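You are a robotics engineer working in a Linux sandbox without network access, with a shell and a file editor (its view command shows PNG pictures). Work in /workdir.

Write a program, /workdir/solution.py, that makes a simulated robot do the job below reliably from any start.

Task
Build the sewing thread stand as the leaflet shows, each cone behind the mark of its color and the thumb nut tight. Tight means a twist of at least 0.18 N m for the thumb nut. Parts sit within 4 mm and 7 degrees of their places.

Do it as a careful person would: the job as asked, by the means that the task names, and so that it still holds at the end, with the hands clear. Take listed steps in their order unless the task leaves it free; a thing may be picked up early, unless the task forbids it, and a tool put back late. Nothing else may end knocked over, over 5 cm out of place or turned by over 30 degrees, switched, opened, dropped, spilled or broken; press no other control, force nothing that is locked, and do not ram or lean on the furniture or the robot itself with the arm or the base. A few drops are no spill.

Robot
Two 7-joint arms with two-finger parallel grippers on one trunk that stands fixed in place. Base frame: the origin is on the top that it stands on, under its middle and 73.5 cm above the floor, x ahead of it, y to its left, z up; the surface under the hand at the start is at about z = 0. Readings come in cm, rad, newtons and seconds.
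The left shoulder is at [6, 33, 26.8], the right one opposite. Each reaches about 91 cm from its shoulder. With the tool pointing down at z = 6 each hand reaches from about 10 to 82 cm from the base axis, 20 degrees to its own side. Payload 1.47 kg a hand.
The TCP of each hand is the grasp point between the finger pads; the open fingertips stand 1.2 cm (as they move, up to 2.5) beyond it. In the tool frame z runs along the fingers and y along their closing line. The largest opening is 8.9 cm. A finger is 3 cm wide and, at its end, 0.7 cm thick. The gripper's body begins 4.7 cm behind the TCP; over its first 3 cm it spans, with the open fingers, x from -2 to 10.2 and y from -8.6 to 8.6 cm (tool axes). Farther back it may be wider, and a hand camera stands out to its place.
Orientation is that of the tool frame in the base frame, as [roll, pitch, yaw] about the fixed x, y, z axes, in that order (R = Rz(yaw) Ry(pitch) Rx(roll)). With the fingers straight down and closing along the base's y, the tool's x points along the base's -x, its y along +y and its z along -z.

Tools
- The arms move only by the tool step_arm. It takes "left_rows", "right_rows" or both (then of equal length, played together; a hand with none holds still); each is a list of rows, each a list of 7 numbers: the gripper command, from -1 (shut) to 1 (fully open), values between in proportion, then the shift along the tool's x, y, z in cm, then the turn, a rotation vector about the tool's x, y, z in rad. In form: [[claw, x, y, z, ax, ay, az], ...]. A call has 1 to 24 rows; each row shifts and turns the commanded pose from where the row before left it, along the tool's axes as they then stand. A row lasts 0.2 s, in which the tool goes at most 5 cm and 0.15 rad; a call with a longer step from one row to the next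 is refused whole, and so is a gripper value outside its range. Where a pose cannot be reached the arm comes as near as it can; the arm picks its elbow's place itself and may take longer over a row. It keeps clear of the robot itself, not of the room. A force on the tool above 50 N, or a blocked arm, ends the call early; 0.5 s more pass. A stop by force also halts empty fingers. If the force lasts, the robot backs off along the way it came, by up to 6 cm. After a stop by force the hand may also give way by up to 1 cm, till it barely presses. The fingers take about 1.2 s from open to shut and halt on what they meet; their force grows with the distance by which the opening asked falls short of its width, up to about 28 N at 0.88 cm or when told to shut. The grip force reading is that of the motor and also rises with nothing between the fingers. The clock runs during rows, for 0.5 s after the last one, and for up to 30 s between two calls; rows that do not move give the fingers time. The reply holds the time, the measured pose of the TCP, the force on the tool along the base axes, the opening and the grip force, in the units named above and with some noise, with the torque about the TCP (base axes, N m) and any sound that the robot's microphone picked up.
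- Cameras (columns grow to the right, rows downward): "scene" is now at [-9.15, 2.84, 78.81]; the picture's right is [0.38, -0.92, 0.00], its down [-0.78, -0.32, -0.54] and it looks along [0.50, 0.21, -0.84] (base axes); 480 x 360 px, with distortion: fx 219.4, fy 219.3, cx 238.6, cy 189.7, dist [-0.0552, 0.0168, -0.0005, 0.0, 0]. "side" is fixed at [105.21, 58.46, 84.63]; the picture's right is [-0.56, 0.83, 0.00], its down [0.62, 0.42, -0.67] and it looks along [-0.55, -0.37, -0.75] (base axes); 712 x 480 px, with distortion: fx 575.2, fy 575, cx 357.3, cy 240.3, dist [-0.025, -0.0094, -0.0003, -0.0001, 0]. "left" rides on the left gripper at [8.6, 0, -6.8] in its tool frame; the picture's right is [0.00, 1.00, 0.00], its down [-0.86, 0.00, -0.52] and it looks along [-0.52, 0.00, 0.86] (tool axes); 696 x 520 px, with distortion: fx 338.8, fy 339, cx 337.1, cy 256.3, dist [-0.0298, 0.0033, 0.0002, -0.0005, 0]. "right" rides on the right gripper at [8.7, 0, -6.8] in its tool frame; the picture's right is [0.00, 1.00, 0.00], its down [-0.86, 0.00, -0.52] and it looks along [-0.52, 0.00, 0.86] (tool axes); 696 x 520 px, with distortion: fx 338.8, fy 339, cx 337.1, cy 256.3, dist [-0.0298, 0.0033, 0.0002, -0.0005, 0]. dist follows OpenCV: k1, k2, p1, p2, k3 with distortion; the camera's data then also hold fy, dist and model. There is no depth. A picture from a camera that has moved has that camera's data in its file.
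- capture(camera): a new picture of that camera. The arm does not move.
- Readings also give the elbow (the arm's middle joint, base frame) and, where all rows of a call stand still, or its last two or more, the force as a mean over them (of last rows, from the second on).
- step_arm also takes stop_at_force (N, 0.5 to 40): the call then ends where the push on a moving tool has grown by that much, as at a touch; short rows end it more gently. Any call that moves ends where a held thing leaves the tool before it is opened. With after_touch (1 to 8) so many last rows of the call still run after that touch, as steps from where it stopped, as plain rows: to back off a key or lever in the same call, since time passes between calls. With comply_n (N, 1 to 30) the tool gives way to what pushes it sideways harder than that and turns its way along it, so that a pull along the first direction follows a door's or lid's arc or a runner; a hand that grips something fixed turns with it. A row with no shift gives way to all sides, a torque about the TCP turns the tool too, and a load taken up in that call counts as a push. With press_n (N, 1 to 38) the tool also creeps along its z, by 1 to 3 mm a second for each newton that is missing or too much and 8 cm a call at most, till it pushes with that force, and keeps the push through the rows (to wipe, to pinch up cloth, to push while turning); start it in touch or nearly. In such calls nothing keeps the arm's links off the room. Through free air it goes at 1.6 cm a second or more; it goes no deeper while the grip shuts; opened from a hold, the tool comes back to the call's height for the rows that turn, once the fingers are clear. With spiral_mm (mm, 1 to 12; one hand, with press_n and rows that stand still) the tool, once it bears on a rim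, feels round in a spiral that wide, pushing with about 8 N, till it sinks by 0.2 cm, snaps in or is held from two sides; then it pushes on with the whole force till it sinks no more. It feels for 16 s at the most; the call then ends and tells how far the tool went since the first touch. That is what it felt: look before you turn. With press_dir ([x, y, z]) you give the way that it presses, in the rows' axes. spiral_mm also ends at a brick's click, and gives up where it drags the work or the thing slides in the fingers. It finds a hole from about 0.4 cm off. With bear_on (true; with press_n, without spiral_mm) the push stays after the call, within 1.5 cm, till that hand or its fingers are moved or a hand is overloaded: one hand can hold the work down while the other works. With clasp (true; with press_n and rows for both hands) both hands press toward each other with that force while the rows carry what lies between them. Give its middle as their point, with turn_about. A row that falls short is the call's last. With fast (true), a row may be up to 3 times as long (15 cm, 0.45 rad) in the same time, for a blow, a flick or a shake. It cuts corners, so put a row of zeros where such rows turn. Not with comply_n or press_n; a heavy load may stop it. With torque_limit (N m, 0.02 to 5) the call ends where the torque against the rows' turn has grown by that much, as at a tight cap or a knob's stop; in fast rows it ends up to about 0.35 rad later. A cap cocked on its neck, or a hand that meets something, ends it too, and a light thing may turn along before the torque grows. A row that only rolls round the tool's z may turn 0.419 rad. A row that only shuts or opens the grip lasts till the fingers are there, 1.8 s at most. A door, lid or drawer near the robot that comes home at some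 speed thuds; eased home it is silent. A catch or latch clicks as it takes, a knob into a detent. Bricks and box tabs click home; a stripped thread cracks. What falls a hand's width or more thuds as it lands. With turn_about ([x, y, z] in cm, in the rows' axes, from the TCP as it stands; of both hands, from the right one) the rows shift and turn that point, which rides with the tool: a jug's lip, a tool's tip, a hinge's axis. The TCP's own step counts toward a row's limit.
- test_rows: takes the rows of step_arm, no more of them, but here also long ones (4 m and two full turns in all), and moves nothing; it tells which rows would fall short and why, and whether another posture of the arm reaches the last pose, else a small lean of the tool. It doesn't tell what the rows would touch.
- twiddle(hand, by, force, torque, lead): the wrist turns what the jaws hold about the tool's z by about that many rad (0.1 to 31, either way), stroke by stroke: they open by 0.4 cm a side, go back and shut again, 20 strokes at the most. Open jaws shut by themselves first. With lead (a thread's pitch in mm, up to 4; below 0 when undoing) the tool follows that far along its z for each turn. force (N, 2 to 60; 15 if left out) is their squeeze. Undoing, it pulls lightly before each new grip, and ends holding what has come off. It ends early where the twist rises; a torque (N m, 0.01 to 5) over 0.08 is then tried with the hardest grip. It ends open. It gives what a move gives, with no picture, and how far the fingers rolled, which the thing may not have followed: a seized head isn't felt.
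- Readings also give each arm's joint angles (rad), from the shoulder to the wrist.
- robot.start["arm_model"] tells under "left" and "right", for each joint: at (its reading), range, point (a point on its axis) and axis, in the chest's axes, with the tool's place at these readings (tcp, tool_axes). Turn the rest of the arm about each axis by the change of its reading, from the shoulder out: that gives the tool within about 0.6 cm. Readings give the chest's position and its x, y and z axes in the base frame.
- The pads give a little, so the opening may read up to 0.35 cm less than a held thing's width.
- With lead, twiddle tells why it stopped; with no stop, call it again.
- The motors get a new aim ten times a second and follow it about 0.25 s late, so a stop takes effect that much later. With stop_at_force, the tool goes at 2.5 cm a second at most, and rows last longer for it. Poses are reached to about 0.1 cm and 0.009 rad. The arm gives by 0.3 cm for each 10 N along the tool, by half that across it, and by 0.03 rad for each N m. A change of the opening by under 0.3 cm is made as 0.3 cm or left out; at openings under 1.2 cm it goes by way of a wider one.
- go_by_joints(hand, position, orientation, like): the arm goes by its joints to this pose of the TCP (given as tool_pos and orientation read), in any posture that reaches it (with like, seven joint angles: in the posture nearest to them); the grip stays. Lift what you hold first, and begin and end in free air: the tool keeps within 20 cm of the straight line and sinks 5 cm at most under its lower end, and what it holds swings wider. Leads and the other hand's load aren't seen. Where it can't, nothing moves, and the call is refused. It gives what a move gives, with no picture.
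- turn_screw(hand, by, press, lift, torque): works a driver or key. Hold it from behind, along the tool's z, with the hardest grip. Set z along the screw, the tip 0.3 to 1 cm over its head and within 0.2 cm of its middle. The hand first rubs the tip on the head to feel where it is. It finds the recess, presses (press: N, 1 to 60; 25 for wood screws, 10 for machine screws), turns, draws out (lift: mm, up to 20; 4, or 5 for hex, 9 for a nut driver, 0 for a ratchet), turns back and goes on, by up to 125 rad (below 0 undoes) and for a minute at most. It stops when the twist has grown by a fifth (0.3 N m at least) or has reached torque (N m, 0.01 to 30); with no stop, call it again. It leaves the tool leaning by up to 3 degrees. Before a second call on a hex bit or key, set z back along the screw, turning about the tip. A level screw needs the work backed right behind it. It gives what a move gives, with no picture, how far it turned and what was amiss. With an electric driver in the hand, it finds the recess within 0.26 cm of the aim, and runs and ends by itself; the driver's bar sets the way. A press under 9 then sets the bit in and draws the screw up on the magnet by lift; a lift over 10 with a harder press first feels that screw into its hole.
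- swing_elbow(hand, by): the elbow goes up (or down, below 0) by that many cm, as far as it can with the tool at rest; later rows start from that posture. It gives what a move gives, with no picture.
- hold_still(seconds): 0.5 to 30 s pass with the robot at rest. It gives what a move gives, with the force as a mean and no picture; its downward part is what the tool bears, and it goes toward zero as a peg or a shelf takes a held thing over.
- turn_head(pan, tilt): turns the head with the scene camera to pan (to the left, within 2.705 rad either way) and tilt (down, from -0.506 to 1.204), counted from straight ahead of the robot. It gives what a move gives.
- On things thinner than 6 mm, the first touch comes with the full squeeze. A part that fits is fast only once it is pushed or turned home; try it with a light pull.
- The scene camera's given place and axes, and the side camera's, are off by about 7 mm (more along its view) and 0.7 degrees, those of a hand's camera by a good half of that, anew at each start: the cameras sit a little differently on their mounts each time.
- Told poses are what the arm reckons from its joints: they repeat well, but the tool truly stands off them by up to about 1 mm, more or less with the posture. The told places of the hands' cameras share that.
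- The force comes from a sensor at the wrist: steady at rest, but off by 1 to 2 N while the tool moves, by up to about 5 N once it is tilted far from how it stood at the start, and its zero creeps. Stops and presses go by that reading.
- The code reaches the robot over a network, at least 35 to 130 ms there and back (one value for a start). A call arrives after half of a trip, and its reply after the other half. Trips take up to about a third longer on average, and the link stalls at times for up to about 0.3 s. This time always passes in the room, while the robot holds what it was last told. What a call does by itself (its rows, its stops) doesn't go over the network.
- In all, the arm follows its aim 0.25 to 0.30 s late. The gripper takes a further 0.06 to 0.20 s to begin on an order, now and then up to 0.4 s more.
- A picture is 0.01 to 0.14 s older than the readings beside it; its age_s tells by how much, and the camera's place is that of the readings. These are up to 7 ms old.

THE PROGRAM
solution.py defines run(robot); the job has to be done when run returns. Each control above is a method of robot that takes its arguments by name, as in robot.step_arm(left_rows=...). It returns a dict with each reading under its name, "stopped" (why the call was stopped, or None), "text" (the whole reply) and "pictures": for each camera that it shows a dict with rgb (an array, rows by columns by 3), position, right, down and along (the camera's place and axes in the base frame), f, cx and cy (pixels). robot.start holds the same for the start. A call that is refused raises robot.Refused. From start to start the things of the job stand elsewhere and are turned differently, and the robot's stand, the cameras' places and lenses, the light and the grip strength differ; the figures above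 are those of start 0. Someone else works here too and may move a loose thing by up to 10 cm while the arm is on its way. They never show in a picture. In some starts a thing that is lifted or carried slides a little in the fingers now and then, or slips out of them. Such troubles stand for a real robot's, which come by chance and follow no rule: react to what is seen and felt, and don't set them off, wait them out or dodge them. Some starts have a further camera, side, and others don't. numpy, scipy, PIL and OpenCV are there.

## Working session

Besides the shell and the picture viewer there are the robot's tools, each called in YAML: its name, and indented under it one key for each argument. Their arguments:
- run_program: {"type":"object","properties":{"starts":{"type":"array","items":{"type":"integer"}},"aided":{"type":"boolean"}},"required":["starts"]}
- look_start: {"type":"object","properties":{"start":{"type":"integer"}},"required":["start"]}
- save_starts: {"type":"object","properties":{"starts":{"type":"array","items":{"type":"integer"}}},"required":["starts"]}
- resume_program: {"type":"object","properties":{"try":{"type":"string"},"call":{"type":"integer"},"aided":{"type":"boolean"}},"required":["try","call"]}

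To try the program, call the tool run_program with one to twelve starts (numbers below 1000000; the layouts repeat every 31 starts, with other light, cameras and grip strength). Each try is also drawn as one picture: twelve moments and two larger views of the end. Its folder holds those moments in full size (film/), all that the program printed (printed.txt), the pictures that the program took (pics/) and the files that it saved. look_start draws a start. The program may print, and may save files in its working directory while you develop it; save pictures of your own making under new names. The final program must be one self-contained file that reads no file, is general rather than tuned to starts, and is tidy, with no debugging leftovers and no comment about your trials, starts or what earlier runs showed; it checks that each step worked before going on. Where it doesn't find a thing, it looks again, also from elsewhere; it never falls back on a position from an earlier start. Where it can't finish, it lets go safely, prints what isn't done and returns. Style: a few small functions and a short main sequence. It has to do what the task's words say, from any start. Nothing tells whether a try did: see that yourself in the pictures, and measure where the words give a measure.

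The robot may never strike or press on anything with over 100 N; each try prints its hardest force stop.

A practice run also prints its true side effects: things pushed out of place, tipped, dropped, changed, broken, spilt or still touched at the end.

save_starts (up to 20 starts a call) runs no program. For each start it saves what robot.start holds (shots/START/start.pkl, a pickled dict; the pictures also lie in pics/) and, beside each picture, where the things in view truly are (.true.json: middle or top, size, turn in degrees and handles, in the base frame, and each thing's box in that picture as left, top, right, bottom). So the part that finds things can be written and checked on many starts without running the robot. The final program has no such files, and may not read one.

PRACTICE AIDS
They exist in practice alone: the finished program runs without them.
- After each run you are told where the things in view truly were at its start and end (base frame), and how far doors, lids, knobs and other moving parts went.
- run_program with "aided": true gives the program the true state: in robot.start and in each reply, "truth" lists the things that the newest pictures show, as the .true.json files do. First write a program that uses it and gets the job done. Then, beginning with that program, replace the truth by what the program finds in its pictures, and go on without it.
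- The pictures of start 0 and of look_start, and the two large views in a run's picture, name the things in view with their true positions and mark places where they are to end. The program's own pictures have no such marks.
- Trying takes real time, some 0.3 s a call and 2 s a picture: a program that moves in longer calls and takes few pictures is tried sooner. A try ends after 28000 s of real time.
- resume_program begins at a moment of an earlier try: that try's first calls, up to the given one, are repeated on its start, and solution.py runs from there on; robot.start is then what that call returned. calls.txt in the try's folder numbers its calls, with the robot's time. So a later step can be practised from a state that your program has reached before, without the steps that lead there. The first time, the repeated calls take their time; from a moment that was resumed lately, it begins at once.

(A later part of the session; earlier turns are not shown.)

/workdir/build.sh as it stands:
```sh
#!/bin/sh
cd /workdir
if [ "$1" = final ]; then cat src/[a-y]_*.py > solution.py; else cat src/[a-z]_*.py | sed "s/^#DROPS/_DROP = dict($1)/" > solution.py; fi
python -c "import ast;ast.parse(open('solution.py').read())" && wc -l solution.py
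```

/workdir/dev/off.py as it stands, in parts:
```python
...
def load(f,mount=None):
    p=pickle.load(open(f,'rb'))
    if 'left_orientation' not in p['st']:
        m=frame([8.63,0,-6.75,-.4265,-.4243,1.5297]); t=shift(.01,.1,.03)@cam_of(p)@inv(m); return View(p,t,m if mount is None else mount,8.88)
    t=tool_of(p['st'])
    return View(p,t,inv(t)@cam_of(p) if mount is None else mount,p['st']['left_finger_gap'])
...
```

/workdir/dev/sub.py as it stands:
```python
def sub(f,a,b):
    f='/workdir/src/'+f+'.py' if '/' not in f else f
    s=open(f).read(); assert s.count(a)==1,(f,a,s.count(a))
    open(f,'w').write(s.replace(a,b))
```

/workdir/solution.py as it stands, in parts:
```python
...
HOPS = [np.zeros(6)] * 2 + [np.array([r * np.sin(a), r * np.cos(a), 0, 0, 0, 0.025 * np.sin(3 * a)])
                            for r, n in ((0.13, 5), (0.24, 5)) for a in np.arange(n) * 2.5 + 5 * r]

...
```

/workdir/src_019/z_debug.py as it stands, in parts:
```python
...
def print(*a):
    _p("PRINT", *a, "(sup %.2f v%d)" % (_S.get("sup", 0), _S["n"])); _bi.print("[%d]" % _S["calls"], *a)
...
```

```bash
cd /workdir; cat > dev/t22.py <<'E'
import pickle,glob,re,sys,numpy as np
np.set_printoptions(precision=2,suppress=True,linewidth=200)
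for run in sorted(glob.glob('runs/020_*'))+sorted(glob.glob('runs/019_*')):
    L=open(run+'/log.txt').read(); L=L[L.rindex('PUT guide'):]; L=L[:L.index('TAKE')]
    vs=[int(x) for x in re.findall(r'grip v(\d+)',L)]+[int(x) for x in re.findall(r'sight v(\d+) guide',L)]
    print(run,re.findall(r'lower (\S+)',L))
    for n in vs:
        d=pickle.load(open('%s/v%03d.pkl'%(run,n),'rb')); T={x['name']:x for x in d['truth']}
        m=[t for t in d['things'] if t[0]=='mast'][0][1]; g=[t for t in d['things'] if t[0]=='guide'][0][1]
        yaw=lambda p:(np.degrees(np.arctan2(p[1,0],p[0,0]))+90)%180-90
        f=lambda x:(x['turn']+90)%180-90 if 'turn' in x else x
        if 'mast' in T and 'guide arm' in T: print('   v%d est mast %.1f guide %.1f | true mast %s tilt %s guide %s'%(n,yaw(m),yaw(g),f(T['mast']),T['mast']['tilt'],f(T['guide arm'])),T['mast']['centre'],T['guide arm']['centre'])
E
python dev/t22.py | head -90
```

```text
runs/020_start105 ['-0.29', '0.51', '0.13']
   v58 est mast 0.3 guide 0.3 | true mast {'name': 'mast', 'centre': [50.0, 6.7, 10.1], 'size': [2.4, 2.9, 15.5], 'yaw': -180.0, 'tilt': 0, 'foot_top_z': [2.3, 17.8]} tilt 0 guide {'name': 'guide arm', 'centre': [46.2, 3.0, 20.2], 'size': [21.0, 2.2, 0.8], 'yaw': -180.0, 'tilt': 0, 'foot_top_z': [19.8, 20.7]} [50.0, 6.7, 10.1] [46.2, 3.0, 20.2]
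   v59 est mast -0.3 guide -0.3 | true mast {'name': 'mast', 'centre': [50.0, 6.7, 10.1], 'size': [2.4, 2.9, 15.5], 'yaw': -180.0, 'tilt': 0, 'foot_top_z': [2.3, 17.8]} tilt 0 guide {'name': 'guide arm', 'centre': [50.1, 6.6, 17.0], 'size': [21.0, 2.2, 0.8], 'yaw': 180.0, 'tilt': 1, 'foot_top_z': [16.5, 17.5]} [50.0, 6.7, 10.1] [50.1, 6.6, 17.0]
   v60 est mast -0.3 guide -0.2 | true mast {'name': 'mast', 'centre': [50.0, 6.7, 10.1], 'size': [2.4, 2.9, 15.5], 'yaw': -180.0, 'tilt': 0, 'foot_top_z': [2.3, 17.8]} tilt 0 guide {'name': 'guide arm', 'centre': [50.1, 6.7, 16.2], 'size': [21.0, 2.2, 0.8], 'yaw': 180.0, 'tilt': 0, 'foot_top_z': [15.8, 16.6]} [50.0, 6.7, 10.1] [50.1, 6.7, 16.2]
runs/020_start106 ['-0.35', '0.45', '0.44', '0.04']
   v59 est mast 0.4 guide 0.7 | true mast {'name': 'mast', 'centre': [51.3, 5.6, 10.1], 'size': [2.4, 2.9, 15.5], 'yaw': -180.0, 'tilt': 0, 'foot_top_z': [2.3, 17.8]} tilt 0 guide {'name': 'guide arm', 'centre': [47.4, 1.9, 20.4], 'size': [21.0, 2.2, 0.8], 'yaw': -179.0, 'tilt': 0, 'foot_top_z': [20.0, 20.8]} [51.3, 5.6, 10.1] [47.4, 1.9, 20.4]
   v60 est mast 0.3 guide 0.6 | true mast {'name': 'mast', 'centre': [51.3, 5.6, 10.1], 'size': [2.4, 2.9, 15.5], 'yaw': -180.0, 'tilt': 0, 'foot_top_z': [2.3, 17.8]} tilt 0 guide {'name': 'guide arm', 'centre': [51.3, 5.5, 17.1], 'size': [21.0, 2.2, 0.8], 'yaw': -179.0, 'tilt': 1, 'foot_top_z': [16.6, 17.6]} [51.3, 5.6, 10.1] [51.3, 5.5, 17.1]
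   v61 est mast 0.3 guide -0.0 | true mast {'name': 'mast', 'centre': [51.3, 5.6, 10.1], 'size': [2.4, 2.9, 15.5], 'yaw': -180.0, 'tilt': 0, 'foot_top_z': [2.3, 17.8]} tilt 0 guide {'name': 'guide arm', 'centre': [51.2, 5.5, 17.0], 'size': [21.0, 2.2, 0.8], 'yaw': -180.0, 'tilt': 1, 'foot_top_z': [16.5, 17.5]} [51.3, 5.6, 10.1] [51.2, 5.5, 17.0]
   v62 est mast 0.3 guide 1.0 | true mast {'name': 'mast', 'centre': [51.3, 5.6, 10.1], 'size': [2.4, 2.9, 15.5], 'yaw': -180.0, 'tilt': 0, 'foot_top_z': [2.3, 17.8]} tilt 0 guide {'name': 'guide arm', 'centre': [51.3, 5.6, 16.2], 'size': [21.0, 2.2, 0.8], 'yaw': -179.0, 'tilt': 0, 'foot_top_z': [15.8, 16.6]} [51.3, 5.6, 10.1] [51.3, 5.6, 16.2]
runs/020_start107 ['-0.51', '0.08']
   v72 est mast -0.3 guide -0.3 | true mast {'name': 'mast', 'centre': [50.0, 6.7, 10.1], 'size': [2.4, 2.9, 15.5], 'yaw': 180.0, 'tilt': 0, 'foot_top_z': [2.3, 17.8]} tilt 0 guide {'name': 'guide arm', 'centre': [45.9, 3.2, 20.2], 'size': [21.0, 2.2, 0.8], 'yaw': 180.0, 'tilt': 0, 'foot_top_z': [19.8, 20.7]} [50.0, 6.7, 10.1] [45.9, 3.2, 20.2]
   v73 est mast -0.4 guide -0.6 | true mast {'name': 'mast', 'centre': [50.0, 6.7, 10.1], 'size': [2.4, 2.9, 15.5], 'yaw': 180.0, 'tilt': 0, 'foot_top_z': [2.3, 17.8]} tilt 0 guide {'name': 'guide arm', 'centre': [50.0, 6.7, 16.2], 'size': [21.0, 2.2, 0.8], 'yaw': 179.0, 'tilt': 0, 'foot_top_z': [15.8, 16.6]} [50.0, 6.7, 10.1] [50.0, 6.7, 16.2]
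runs/020_start108 ['-0.36', '0.06']
   v58 est mast 84.7 guide 84.9 | true mast {'name': 'mast', 'centre': [48.9, 19.5, 9.9], 'size': [2.4, 2.9, 15.5], 'yaw': 84.0, 'tilt': 1, 'foot_top_z': [2.2, 17.7]} tilt 1 guide {'name': 'guide arm', 'centre': [52.8, 23.3, 20.2], 'size': [21.0, 2.2, 0.8], 'yaw': 85.0, 'tilt': 1, 'foot_top_z': [19.7, 20.8]} [48.9, 19.5, 9.9] [52.8, 23.3, 20.2]
   v59 est mast 84.3 guide 83.9 | true mast {'name': 'mast', 'centre': [48.9, 19.5, 9.9], 'size': [2.4, 2.9, 15.5], 'yaw': 84.0, 'tilt': 1, 'foot_top_z': [2.2, 17.7]} tilt 1 guide {'name': 'guide arm', 'centre': [48.9, 19.6, 16.1], 'size': [21.0, 2.2, 0.8], 'yaw': 84.0, 'tilt': 1, 'foot_top_z': [15.6, 16.6]} [48.9, 19.5, 9.9] [48.9, 19.6, 16.1]
runs/020_start109 ['-0.35', '0.49', '0.50', '0.12']
   v62 est mast -1.0 guide -1.1 | true mast {'name': 'mast', 'centre': [50.0, 6.7, 10.1], 'size': [2.4, 2.9, 15.5], 'yaw': 179.0, 'tilt': 0, 'foot_top_z': [2.3, 17.8]} tilt 0 guide {'name': 'guide arm', 'centre': [46.0, 3.2, 20.2], 'size': [21.0, 2.2, 0.8], 'yaw': 179.0, 'tilt': 0, 'foot_top_z': [19.7, 20.6]} [50.0, 6.7, 10.1] [46.0, 3.2, 20.2]
   v63 est mast -1.1 guide -1.2 | true mast {'name': 'mast', 'centre': [50.0, 6.7, 10.1], 'size': [2.4, 2.9, 15.5], 'yaw': 179.0, 'tilt': 0, 'foot_top_z': [2.3, 17.8]} tilt 0 guide {'name': 'guide arm', 'centre': [50.0, 6.6, 17.0], 'size': [21.0, 2.2, 0.8], 'yaw': 179.0, 'tilt': 0, 'foot_top_z': [16.6, 17.5]} [50.0, 6.7, 10.1] [50.0, 6.6, 17.0]
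   v64 est mast -1.1 guide -1.3 | true mast {'name': 'mast', 'centre': [50.0, 6.7, 10.1], 'size': [2.4, 2.9, 15.5], 'yaw': 179.0, 'tilt': 0, 'foot_top_z': [2.3, 17.8]} tilt 0 guide {'name': 'guide arm', 'centre': [50.0, 6.6, 17.0], 'size': [21.0, 2.2, 0.8], 'yaw': 179.0, 'tilt': 0, 'foot_top_z': [16.6, 17.4]} [50.0, 6.7, 10.1] [50.0, 6.6, 17.0]
   v65 est mast -1.1 guide 0.0 | true mast {'name': 'mast', 'centre': [50.0, 6.7, 10.1], 'size': [2.4, 2.9, 15.5], 'yaw': 179.0, 'tilt': 0, 'foot_top_z': [2.3, 17.8]} tilt 0 guide {'name': 'guide arm', 'centre': [50.1, 6.7, 16.2], 'size': [21.0, 2.2, 0.8], 'yaw': -180.0, 'tilt': 0, 'foot_top_z': [15.8, 16.6]} [50.0, 6.7, 10.1] [50.1, 6.7, 16.2]
runs/020_start110 ['-0.29', '0.11']
   v74 est mast 1.4 guide 1.1 | true mast {'name': 'mast', 'centre': [50.0, 6.7, 10.1], 'size': [2.4, 2.9, 15.5], 'yaw': -179.0, 'tilt': 0, 'foot_top_z': [2.3, 17.8]} tilt 0 guide {'name': 'guide arm', 'centre': [46.1, 3.0, 20.3], 'size': [21.0, 2.2, 0.8], 'yaw': -179.0, 'tilt': 1, 'foot_top_z': [19.9, 20.7]} [50.0, 6.7, 10.1] [46.1, 3.0, 20.3]
   v75 est mast 0.8 guide 1.1 | true mast {'name': 'mast', 'centre': [50.0, 6.7, 10.1], 'size': [2.4, 2.9, 15.5], 'yaw': -179.0, 'tilt': 0, 'foot_top_z': [2.3, 17.8]} tilt 0 guide {'name': 'guide arm', 'centre': [50.0, 6.7, 16.2], 'size': [21.0, 2.2, 0.8], 'yaw': -179.0, 'tilt': 0, 'foot_top_z': [15.8, 16.6]} [50.0, 6.7, 10.1] [50.0, 6.7, 16.2]
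runs/020_start111 ['-0.33', '0.14']
   v59 est mast 0.0 guide -0.2 | true mast {'name': 'mast', 'centre': [50.0, 6.7, 10.1], 'size': [2.4, 2.9, 15.5], 'yaw': -180.0, 'tilt': 0, 'foot_top_z': [2.3, 17.8]} tilt 0 guide {'name': 'guide arm', 'centre': [46.1, 3.2, 20.1], 'size': [21.0, 2.2, 0.8], 'yaw': -180.0, 'tilt': 0, 'foot_top_z': [19.7, 20.6]} [50.0, 6.7, 10.1] [46.1, 3.2, 20.1]
   v60 est mast 0.3 guide 0.4 | true mast {'name': 'mast', 'centre': [50.0, 6.7, 10.1], 'size': [2.4, 2.9, 15.5], 'yaw': -180.0, 'tilt': 0, 'foot_top_z': [2.3, 17.8]} tilt 0 guide {'name': 'guide arm', 'centre': [50.1, 6.6, 16.2], 'size': [21.0, 2.2, 0.8], 'yaw': -180.0, 'tilt': 0, 'foot_top_z': [15.8, 16.6]} [50.0, 6.7, 10.1] [50.1, 6.6, 16.2]
runs/020_start112 ['-0.38', '0.51', '0.51', '0.42', '0.48', '0.46', '0.47', '0.48', '0.07']
   v73 est mast -1.1 guide -0.9 | true mast {'name': 'mast', 'centre': [49.8, 6.2, 10.1], 'size': [2.4, 2.9, 15.5], 'yaw': 179.0, 'tilt': 0, 'foot_top_z': [2.3, 17.8]} tilt 0 guide {'name': 'guide arm', 'centre': [45.8, 2.7, 20.3], 'size': [21.0, 2.2, 0.8], 'yaw': 179.0, 'tilt': 2, 'foot_top_z': [19.5, 21.0]} [49.8, 6.2, 10.1] [45.8, 2.7, 20.3]
   v74 est mast -1.6 guide -2.0 | true mast {'name': 'mast', 'centre': [49.8, 6.2, 10.1], 'size': [2.4, 2.9, 15.5], 'yaw': 179.0, 'tilt': 0, 'foot_top_z': [2.3, 17.8]} tilt 0 guide {'name': 'guide arm', 'centre': [49.8, 6.1, 17.0], 'size': [21.0, 2.2, 0.8], 'yaw': 178.0, 'tilt': 0, 'foot_top_z': [16.6, 17.5]} [49.8, 6.2, 10.1] [49.8, 6.1, 17.0]
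   v75 est mast -1.6 guide -1.6 | true mast {'name': 'mast', 'centre': [49.8, 6.2, 10.1], 'size': [2.4, 2.9, 15.5], 'yaw': 179.0, 'tilt': 0, 'foot_top_z': [2.3, 17.8]} tilt 0 guide {'name': 'guide arm', 'centre': [49.8, 6.1, 17.0], 'size': [21.0, 2.2, 0.8], 'yaw': 178.0, 'tilt': 0, 'foot_top_z': [16.6, 17.5]} [49.8, 6.2, 10.1] [49.8, 6.1, 17.0]
   v76 est mast -1.6 guide -0.8 | true mast {'name': 'mast', 'centre': [49.8, 6.2, 10.1], 'size': [2.4, 2.9, 15.5], 'yaw': 179.0, 'tilt': 0, 'foot_top_z': [2.3, 17.8]} tilt 0 guide {'name': 'guide arm', 'centre': [49.9, 6.2, 17.0], 'size': [21.0, 2.2, 0.8], 'yaw': 179.0, 'tilt': 0, 'foot_top_z': [16.6, 17.5]} [49.8, 6.2, 10.1] [49.9, 6.2, 17.0]
   v77 est mast -1.6 guide -1.7 | true mast {'name': 'mast', 'centre': [49.8, 6.2, 10.1], 'size': [2.4, 2.9, 15.5], 'yaw': 179.0, 'tilt': 0, 'foot_top_z': [2.3, 17.8]} tilt 0 guide {'name': 'guide arm', 'centre': [49.8, 6.0, 17.0], 'size': [21.0, 2.2, 0.8], 'yaw': 178.0, 'tilt': 0, 'foot_top_z': [16.6, 17.5]} [49.8, 6.2, 10.1] [49.8, 6.0, 17.0]
   v78 est mast -1.6 guide -2.2 | true mast {'name': 'mast', 'centre': [49.8, 6.2, 10.1], 'size': [2.4, 2.9, 15.5], 'yaw': 178.0, 'tilt': 0, 'foot_top_z': [2.3, 17.8]} tilt 0 guide {'name': 'guide arm', 'centre': [49.7, 6.1, 17.0], 'size': [21.0, 2.2, 0.8], 'yaw': 178.0, 'tilt': 1, 'foot_top_z': [16.5, 17.5]} [49.8, 6.2, 10.1] [49.7, 6.1, 17.0]
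   v79 est mast -1.6 guide -2.1 | true mast {'name': 'mast', 'centre': [49.8, 6.2, 10.1], 'size': [2.4, 2.9, 15.5], 'yaw': 179.0, 'tilt': 0, 'foot_top_z': [2.3, 17.8]} tilt 0 guide {'name': 'guide arm', 'centre': [49.9, 6.1, 17.1], 'size': [21.0, 2.2, 0.8], 'yaw': 178.0, 'tilt': 1, 'foot_top_z': [16.6, 17.5]} [49.8, 6.2, 10.1] [49.9, 6.1, 17.1]
   v80 est mast -1.6 guide -1.1 | true mast {'name': 'mast', 'centre': [49.8, 6.2, 10.1], 'size': [2.4, 2.9, 15.5], 'yaw': 179.0, 'tilt': 0, 'foot_top_z': [2.3, 17.8]} tilt 0 guide {'name': 'guide arm', 'centre': [49.7, 6.1, 17.0], 'size': [21.0, 2.2, 0.8], 'yaw': 179.0, 'tilt': 0, 'foot_top_z': [16.5, 17.4]} [49.8, 6.2, 10.1] [49.7, 6.1, 17.0]
   v81 est mast -1.6 guide -1.7 | true mast {'name': 'mast', 'centre': [49.8, 6.2, 10.1], 'size': [2.4, 2.9, 15.5], 'yaw': 178.0, 'tilt': 0, 'foot_top_z': [2.3, 17.8]} tilt 0 guide {'name': 'guide arm', 'centre': [49.9, 6.1, 16.2], 'size': [21.0, 2.2, 0.8], 'yaw': 178.0, 'tilt': 0, 'foot_top_z': [15.8, 16.6]} [49.8, 6.2, 10.1] [49.9, 6.1, 16.2]
runs/020_start113 ['-0.40', '0.13']
   v59 est mast -0.3 guide -0.4 | true mast {'name': 'mast', 'centre': [50.0, 6.7, 10.1], 'size': [2.4, 2.9, 15.5], 'yaw': 180.0, 'tilt': 0, 'foot_top_z': [2.3, 17.8]} tilt 0 guide {'name': 'guide arm', 'centre': [46.0, 3.3, 20.2], 'size': [21.0, 2.2, 0.8], 'yaw': 180.0, 'tilt': 0, 'foot_top_z': [19.8, 20.7]} [50.0, 6.7, 10.1] [46.0, 3.3, 20.2]
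   v60 est mast -0.4 guide -0.4 | true mast {'name': 'mast', 'centre': [50.0, 6.7, 10.1], 'size': [2.4, 2.9, 15.5], 'yaw': 180.0, 'tilt': 0, 'foot_top_z': [2.3, 17.8]} tilt 0 guide {'name': 'guide arm', 'centre': [50.0, 6.7, 16.2], 'size': [21.0, 2.2, 0.8], 'yaw': 180.0, 'tilt': 0, 'foot_top_z': [15.8, 16.6]} [50.0, 6.7, 10.1] [50.0, 6.7, 16.2]
runs/020_start114 ['-0.24', '0.12']
   v73 est mast 1.0 guide 0.9 | true mast {'name': 'mast', 'centre': [50.0, 6.7, 10.1], 'size': [2.4, 2.9, 15.5], 'yaw': -179.0, 'tilt': 0, 'foot_top_z': [2.3, 17.8]} tilt 0 guide {'name': 'guide arm', 'centre': [46.1, 3.0, 20.2], 'size': [21.0, 2.2, 0.8], 'yaw': -179.0, 'tilt': 0, 'foot_top_z': [19.8, 20.6]} [50.0, 6.7, 10.1] [46.1, 3.0, 20.2]
   v74 est mast 0.9 guide 0.7 | true mast {'name': 'mast', 'centre': [50.0, 6.7, 10.1], 'size': [2.4, 2.9, 15.5], 'yaw': -179.0, 'tilt': 0, 'foot_top_z': [2.3, 17.8]} tilt 0 guide {'name': 'guide arm', 'centre': [50.0, 6.7, 16.2], 'size': [21.0, 2.2, 0.8], 'yaw': -179.0, 'tilt': 0, 'foot_top_z': [15.8, 16.6]} [50.0, 6.7, 10.1] [50.0, 6.7, 16.2]
runs/019_start100 ['-0.35', '0.45', '0.13']
   v58 est mast -0.4 guide -0.1 | true mast {'name': 'mast', 'centre': [50.0, 6.7, 10.1], 'size': [2.4, 2.9, 15.5], 'yaw': 179.0, 'tilt': 0, 'foot_top_z': [2.3, 17.8]} tilt 0 guide {'name': 'guide arm', 'centre': [45.9, 3.2, 20.2], 'size': [21.0, 2.2, 0.8], 'yaw': -180.0, 'tilt': 1, 'foot_top_z': [19.7, 20.7]} [50.0, 6.7, 10.1] [45.9, 3.2, 20.2]
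   v59 est mast -0.9 guide -1.1 | true mast {'name': 'mast', 'centre': [50.0, 6.7, 10.1], 'size': [2.4, 2.9, 15.5], 'yaw': 180.0, 'tilt': 0, 'foot_top_z': [2.3, 17.8]} tilt 0 guide {'name': 'guide arm', 'centre': [50.0, 6.7, 17.0], 'size': [21.0, 2.2, 0.8], 'yaw': 179.0, 'tilt': 1, 'foot_top_z': [16.5, 17.5]} [50.0, 6.7, 10.1] [50.0, 6.7, 17.0]
   v60 est mast -0.9 guide -1.0 | true mast {'name': 'mast', 'centre': [50.0, 6.7, 10.1], 'size': [2.4, 2.9, 15.5], 'yaw': 180.0, 'tilt': 0, 'foot_top_z': [2.3, 17.8]} tilt 0 guide {'name': 'guide arm', 'centre': [50.0, 6.7, 16.2], 'size': [21.0, 2.2, 0.8], 'yaw': 179.0, 'tilt': 0, 'foot_top_z': [15.8, 16.6]} [50.0, 6.7, 10.1] [50.0, 6.7, 16.2]
runs/019_start101 ['-0.33', '0.04']
   v76 est mast -3.0 guide -3.3 | true mast {'name': 'mast', 'centre': [49.2, 15.4, 10.1], 'size': [2.4, 2.9, 15.5], 'yaw': 177.0, 'tilt': 0, 'foot_top_z': [2.3, 17.8]} tilt 0 guide {'name': 'guide arm', 'centre': [44.9, 12.2, 20.3], 'size': [21.0, 2.2, 0.8], 'yaw': 177.0, 'tilt': 0, 'foot_top_z': [19.8, 20.8]} [49.2, 15.4, 10.1] [44.9, 12.2, 20.3]
   v77 est mast -3.3 guide -3.0 | true mast {'name': 'mast', 'centre': [49.2, 15.4, 10.1], 'size': [2.4, 2.9, 15.5], 'yaw': 177.0, 'tilt': 0, 'foot_top_z': [2.3, 17.8]} tilt 0 guide {'name': 'guide arm', 'centre': [49.2, 15.4, 16.2], 'size': [21.0, 2.2, 0.8], 'yaw': 177.0, 'tilt': 0, 'foot_top_z': [15.8, 16.6]} [49.2, 15.4, 10.1] [49.2, 15.4, 16.2]
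runs/019_start104 ['-0.48', '0.02']
   v83 est mast -71.3 guide -71.0 | true mast {'name': 'mast', 'centre': [46.9, 19.3, 10.0], 'size': [2.4, 2.9, 15.5], 'yaw': 109.0, 'tilt': 1, 'foot_top_z': [2.2, 17.7]} tilt 1 guide {'name': 'guide arm', 'centre': [49.0, 24.4, 20.3], 'size': [21.0, 2.2, 0.8], 'yaw': 109.0, 'tilt': 2, 'foot_top_z': [19.7, 20.9]} [46.9, 19.3, 10.0] [49.0, 24.4, 20.3]
   v84 est mast -70.7 guide -70.6 | true mast {'name': 'mast', 'centre': [46.9, 19.3, 10.0], 'size': [2.4, 2.9, 15.5], 'yaw': 109.0, 'tilt': 1, 'foot_top_z': [2.2, 17.7]} tilt 1 guide {'name': 'guide arm', 'centre': [47.0, 19.4, 16.1], 'size': [21.0, 2.2, 0.8], 'yaw': 109.0, 'tilt': 1, 'foot_top_z': [15.6, 16.7]} [46.9, 19.3, 10.0] [47.0, 19.4, 16.1]
runs/019_start70 ['-0.32', '0.38', '0.40', '0.42', '0.40', '0.39', '0.41', '0.41', '0.43', '0.42', '0.08']
   v58 est mast -3.1 guide -3.2 | true mast {'name': 'mast', 'centre': [49.2, 15.4, 10.1], 'size': [2.4, 2.9, 15.5], 'yaw': 177.0, 'tilt': 0, 'foot_top_z': [2.3, 17.8]} tilt 0 guide {'name': 'guide arm', 'centre': [45.1, 12.1, 20.3], 'size': [21.0, 2.2, 0.8], 'yaw': 177.0, 'tilt': 3, 'foot_top_z': [19.8, 20.9]} [49.2, 15.4, 10.1] [45.1, 12.1, 20.3]
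   v59 est mast -3.2 guide -3.1 | true mast {'name': 'mast', 'centre': [49.1, 15.4, 10.1], 'size': [2.4, 2.9, 15.5], 'yaw': 177.0, 'tilt': 0, 'foot_top_z': [2.3, 17.8]} tilt 0 guide {'name': 'guide arm', 'centre': [49.1, 15.3, 16.9], 'size': [21.0, 2.2, 0.8], 'yaw': 177.0, 'tilt': 3, 'foot_top_z': [16.4, 17.5]} [49.1, 15.4, 10.1] [49.1, 15.3, 16.9]
   v60 est mast -3.2 guide -3.2 | true mast {'name': 'mast', 'centre': [49.1, 15.4, 10.1], 'size': [2.4, 2.9, 15.5], 'yaw': 177.0, 'tilt': 0, 'foot_top_z': [2.3, 17.8]} tilt 0 guide {'name': 'guide arm', 'centre': [49.1, 15.4, 16.9], 'size': [21.0, 2.2, 0.8], 'yaw': 177.0, 'tilt': 3, 'foot_top_z': [16.4, 17.5]} [49.1, 15.4, 10.1] [49.1, 15.4, 16.9]
   v61 est mast -3.2 guide -2.7 | true mast {'name': 'mast', 'centre': [49.1, 15.4, 10.1], 'size': [2.4, 2.9, 15.5], 'yaw': 177.0, 'tilt': 0, 'foot_top_z': [2.3, 17.8]} tilt 0 guide {'name': 'guide arm', 'centre': [49.1, 15.4, 17.0], 'size': [21.0, 2.2, 0.8], 'yaw': 178.0, 'tilt': 2, 'foot_top_z': [16.5, 17.4]} [49.1, 15.4, 10.1] [49.1, 15.4, 17.0]
   v62 est mast -3.2 guide -2.7 | true mast {'name': 'mast', 'centre': [49.1, 15.4, 10.1], 'size': [2.4, 2.9, 15.5], 'yaw': 177.0, 'tilt': 0, 'foot_top_z': [2.3, 17.8]} tilt 0 guide {'name': 'guide arm', 'centre': [49.1, 15.4, 16.9], 'size': [21.0, 2.2, 0.8], 'yaw': 178.0, 'tilt': 2, 'foot_top_z': [16.4, 17.5]} [49.1, 15.4, 10.1] [49.1, 15.4, 16.9]
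   v63 est mast -3.2 guide -4.0 | true mast {'name': 'mast', 'centre': [49.1, 15.4, 10.1], 'size': [2.4, 2.9, 15.5], 'yaw': 177.0, 'tilt': 0, 'foot_top_z': [2.3, 17.8]} tilt 0 guide {'name': 'guide arm', 'centre': [49.1, 15.4, 17.0], 'size': [21.0, 2.2, 0.8], 'yaw': 176.0, 'tilt': 2, 'foot_top_z': [16.4, 17.6]} [49.1, 15.4, 10.1] [49.1, 15.4, 17.0]
   v64 est mast -3.2 guide -3.6 | true mast {'name': 'mast', 'centre': [49.1, 15.4, 10.1], 'size': [2.4, 2.9, 15.5], 'yaw': 177.0, 'tilt': 0, 'foot_top_z': [2.3, 17.8]} tilt 0 guide {'name': 'guide arm', 'centre': [49.2, 15.3, 17.0], 'size': [21.0, 2.2, 0.8], 'yaw': 177.0, 'tilt': 1, 'foot_top_z': [16.5, 17.4]} [49.1, 15.4, 10.1] [49.2, 15.3, 17.0]
   v65 est mast -3.2 guide -3.1 | true mast {'name': 'mast', 'centre': [49.1, 15.4, 10.1], 'size': [2.4, 2.9, 15.5], 'yaw': 177.0, 'tilt': 0, 'foot_top_z': [2.3, 17.8]} tilt 0 guide {'name': 'guide arm', 'centre': [49.0, 15.4, 17.0], 'size': [21.0, 2.2, 0.8], 'yaw': 177.0, 'tilt': 2, 'foot_top_z': [16.4, 17.5]} [49.1, 15.4, 10.1] [49.0, 15.4, 17.0]
   v66 est mast -3.2 guide -3.1 | true mast {'name': 'mast', 'centre': [49.2, 15.5, 10.1], 'size': [2.4, 2.9, 15.5], 'yaw': 177.0, 'tilt': 0, 'foot_top_z': [2.3, 17.8]} tilt 0 guide {'name': 'guide arm', 'centre': [49.3, 15.4, 17.0], 'size': [21.0, 2.2, 0.8], 'yaw': 177.0, 'tilt': 1, 'foot_top_z': [16.5, 17.5]} [49.2, 15.5, 10.1] [49.3, 15.4, 17.0]
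   v67 est mast -3.2 guide -4.1 | true mast {'name': 'mast', 'centre': [49.1, 15.4, 10.1], 'size': [2.4, 2.9, 15.5], 'yaw': 177.0, 'tilt': 1, 'foot_top_z': [2.3, 17.8]} tilt 1 guide {'name': 'guide arm', 'centre': [49.1, 15.2, 17.0], 'size': [21.0, 2.2, 0.8], 'yaw': 176.0, 'tilt': 1, 'foot_top_z': [16.5, 17.5]} [49.1, 15.4, 10.1] [49.1, 15.2, 17.0]
   v68 est mast -2.2 guide -2.3 | true mast {'name': 'mast', 'centre': [49.2, 15.4, 10.1], 'size': [2.4, 2.9, 15.5], 'yaw': 177.0, 'tilt': 0, 'foot_top_z': [2.3, 17.8]} tilt 0 guide {'name': 'guide arm', 'centre': [49.2, 15.4, 16.2], 'size': [21.0, 2.2, 0.8], 'yaw': 178.0, 'tilt': 0, 'foot_top_z': [15.8, 16.6]} [49.2, 15.4, 10.1] [49.2, 15.4, 16.2]
runs/019_start72 ['-0.30', '-0.00']
   v85 est mast -0.1 guide 0.1 | true mast {'name': 'mast', 'centre': [50.0, 6.7, 10.1], 'size': [2.4, 2.9, 15.5], 'yaw': -180.0, 'tilt': 0, 'foot_top_z': [2.3, 17.8]} tilt 0 guide {'name': 'guide arm', 'centre': [54.0, 3.1, 20.4], 'size': [21.0, 2.2, 0.8], 'yaw': -180.0, 'tilt': 0, 'foot_top_z': [19.9, 20.9]} [50.0, 6.7, 10.1] [54.0, 3.1, 20.4]
   v86 est mast -0.2 guide -0.3 | true mast {'name': 'mast', 'centre': [50.0, 6.7, 10.1], 'size': [2.4, 2.9, 15.5], 'yaw': 180.0, 'tilt': 0, 'foot_top_z': [2.3, 17.8]} tilt 0 guide {'name': 'guide arm', 'centre': [50.0, 6.6, 16.2], 'size': [21.0, 2.2, 0.8], 'yaw': 180.0, 'tilt': 0, 'foot_top_z': [15.8, 16.6]} [50.0, 6.7, 10.1] [50.0, 6.6, 16.2]
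runs/019_start73 ['-0.42', '0.04']
   v69 est mast -71.2 guide -71.4 | true mast {'name': 'mast', 'centre': [46.9, 19.4, 10.0], 'size': [2.4, 2.9, 15.5], 'yaw': 109.0, 'tilt': 1, 'foot_top_z': [2.2, 17.7]} tilt 1 guide {'name': 'guide arm', 'centre': [49.0, 24.4, 20.2], 'size': [21.0, 2.2, 0.8], 'yaw': 109.0, 'tilt': 1, 'foot_top_z': [19.6, 20.8]} [46.9, 19.4, 10.0] [49.0, 24.4, 20.2]
   v70 est mast -71.7 guide -71.6 | true mast {'name': 'mast', 'centre': [46.9, 19.4, 10.0], 'size': [2.4, 2.9, 15.5], 'yaw': 109.0, 'tilt': 1, 'foot_top_z': [2.2, 17.7]} tilt 1 guide {'name': 'guide arm', 'centre': [47.0, 19.4, 16.1], 'size': [21.0, 2.2, 0.8], 'yaw': 109.0, 'tilt': 1, 'foot_top_z': [15.6, 16.7]} [46.9, 19.4, 10.0] [47.0, 19.4, 16.1]
runs/019_start77 ['-0.29', '0.13']
   v58 est mast 84.4 guide 84.5 | true mast {'name': 'mast', 'centre': [48.9, 19.6, 9.9], 'size': [2.4, 2.9, 15.5], 'yaw': 84.0, 'tilt': 1, 'foot_top_z': [2.2, 17.7]} tilt 1 guide {'name': 'guide arm', 'centre': [52.8, 23.2, 20.1], 'size': [21.0, 2.2, 0.8], 'yaw': 85.0, 'tilt': 1, 'foot_top_z': [19.6, 20.6]} [48.9, 19.6, 9.9] [52.8, 23.2, 20.1]
   v59 est mast 84.4 guide 84.1 | true mast {'name': 'mast', 'centre': [48.9, 19.6, 9.9], 'size': [2.4, 2.9, 15.5], 'yaw': 84.0, 'tilt': 1, 'foot_top_z': [2.2, 17.7]} tilt 1 guide {'name': 'guide arm', 'centre': [48.9, 19.6, 16.1], 'size': [21.0, 2.2, 0.8], 'yaw': 84.0, 'tilt': 1, 'foot_top_z': [15.6, 16.6]} [48.9, 19.6, 9.9] [48.9, 19.6, 16.1]
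runs/019_start78 ['-0.37', '0.06']
   v59 est mast 0.2 guide 0.2 | true mast {'name': 'mast', 'centre': [50.0, 6.7, 10.1], 'size': [2.4, 2.9, 15.5], 'yaw': -180.0, 'tilt': 0, 'foot_top_z': [2.3, 17.8]} tilt 0 guide {'name': 'guide arm', 'centre': [46.1, 3.1, 20.4], 'size': [21.0, 2.2, 0.8], 'yaw': -180.0, 'tilt': 0, 'foot_top_z': [19.9, 20.8]} [50.0, 6.7, 10.1] [46.1, 3.1, 20.4]
   v60 est mast 0.3 guide 0.6 | true mast {'name': 'mast', 'centre': [50.0, 6.7, 10.1], 'size': [2.4, 2.9, 15.5], 'yaw': -180.0, 'tilt': 0, 'foot_top_z': [2.3, 17.8]} tilt 0 guide {'name': 'guide arm', 'centre': [50.1, 6.7, 16.2], 'size': [21.0, 2.2, 0.8], 'yaw': -179.0, 'tilt': 0, 'foot_top_z': [15.8, 16.6]} [50.0, 6.7, 10.1] [50.1, 6.7, 16.2]
runs/019_start90 ['-0.30', '0.26']
   v83 est mast 44.2 guide 44.2 | true mast {'name': 'mast', 'centre': [47.5, 25.8, 10.1], 'size': [2.4, 2.9, 15.5], 'yaw': -136.0, 'tilt': 0, 'foot_top_z': [2.3, 17.8]} tilt 0 guide {'name': 'guide arm', 'centre': [47.1, 20.6, 20.4], 'size': [21.0, 2.2, 0.8], 'yaw': -136.0, 'tilt': 2, 'foot_top_z': [19.9, 20.8]} [47.5, 25.8, 10.1] [47.1, 20.6, 20.4]
   v84 est mast 43.1 guide 42.7 | true mast {'name': 'mast', 'centre': [47.5, 25.8, 10.0], 'size': [2.4, 2.9, 15.5], 'yaw': -137.0, 'tilt': 0, 'foot_top_z': [2.3, 17.8]} tilt 0 guide {'name': 'guide arm', 'centre': [47.4, 25.8, 16.2], 'size': [21.0, 2.2, 0.8], 'yaw': -137.0, 'tilt': 0, 'foot_top_z': [15.8, 16.6]} [47.5, 25.8, 10.0] [47.4, 25.8, 16.2]
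runs/019_start99 ['-0.42', '0.39', '0.10']
   v59 est mast 75.8 guide 75.7 | true mast {'name': 'mast', 'centre': [45.2, 21.9, 9.9], 'size': [2.4, 2.9, 15.5], 'yaw': 76.0, 'tilt': 1, 'foot_top_z': [2.2, 17.7]} tilt 1 guide {'name': 'guide arm', 'centre': [47.6, 17.2, 20.3], 'size': [21.0, 2.2, 0.8], 'yaw': -104.0, 'tilt': 3, 'foot_top_z': [19.8, 20.8]} [45.2, 21.9, 9.9] [47.6, 17.2, 20.3]
   v60 est mast 76.3 guide 76.5 | true mast {'name': 'mast', 'centre': [45.2, 21.9, 9.9], 'size': [2.4, 2.9, 15.5], 'yaw': 76.0, 'tilt': 1, 'foot_top_z': [2.2, 17.7]} tilt 1 guide {'name': 'guide arm', 'centre': [45.2, 21.9, 16.8], 'size': [21.0, 2.2, 0.8], 'yaw': -103.0, 'tilt': 2, 'foot_top_z': [16.4, 17.3]} [45.2, 21.9, 9.9] [45.2, 21.9, 16.8]
   v61 est mast 76.3 guide 76.1 | true mast {'name': 'mast', 'centre': [45.2, 21.9, 9.9], 'size': [2.4, 2.9, 15.5], 'yaw': 76.0, 'tilt': 1, 'foot_top_z': [2.2, 17.7]} tilt 1 guide {'name': 'guide arm', 'centre': [45.2, 21.9, 16.1], 'size': [21.0, 2.2, 0.8], 'yaw': -104.0, 'tilt': 1, 'foot_top_z': [15.5, 16.6]} [45.2, 21.9, 9.9] [45.2, 21.9, 16.1]
```

```bash
cd /workdir; python - <<'E'
exec(open('/workdir/dev/sub.py').read())
sub('i_steps','for r, n in ((0.13, 5), (0.24, 5)) for a','for r, n in ((0.13, 5), (0.24, 5), (0.18, 7)) for a')
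E
./build.sh final; awk 'length>120' solution.py | head; python -m pyflakes solution.py 2>&1 | head; grep -n -i -E "open\(|pickle|truth|debug|TODO|start [0-9]|import os|import sys" solution.py; python - <<'E'
import ast,re
s=open('/workdir/solution.py').read(); t=ast.parse(s)
names=[n.name for n in ast.walk(t) if isinstance(n,(ast.FunctionDef,ast.ClassDef))]
names+=[x.id for n in t.body if isinstance(n,ast.Assign) for tg in n.targets for x in ast.walk(tg) if isinstance(x,ast.Name)]
print('unused',[n for n in names if len(re.findall(r'\b'+n+r'\b',s))<2])
print(sorted([(n.end_lineno-n.lineno+1,n.name) for n in ast.walk(t) if isinstance(n,ast.FunctionDef)])[-6:])
E
cp -r src src_021; md5sum solution.py
```

```text
1767 solution.py
python3.13: No module named pyflakes
unused ['run', '__str__']
[(19, 'take'), (19, 'tighten'), (20, 'seat'), (22, 'sweep'), (23, 'get_ready'), (27, 'locate')]
53604fda0a56090122b80258b0c978fc  solution.py
```

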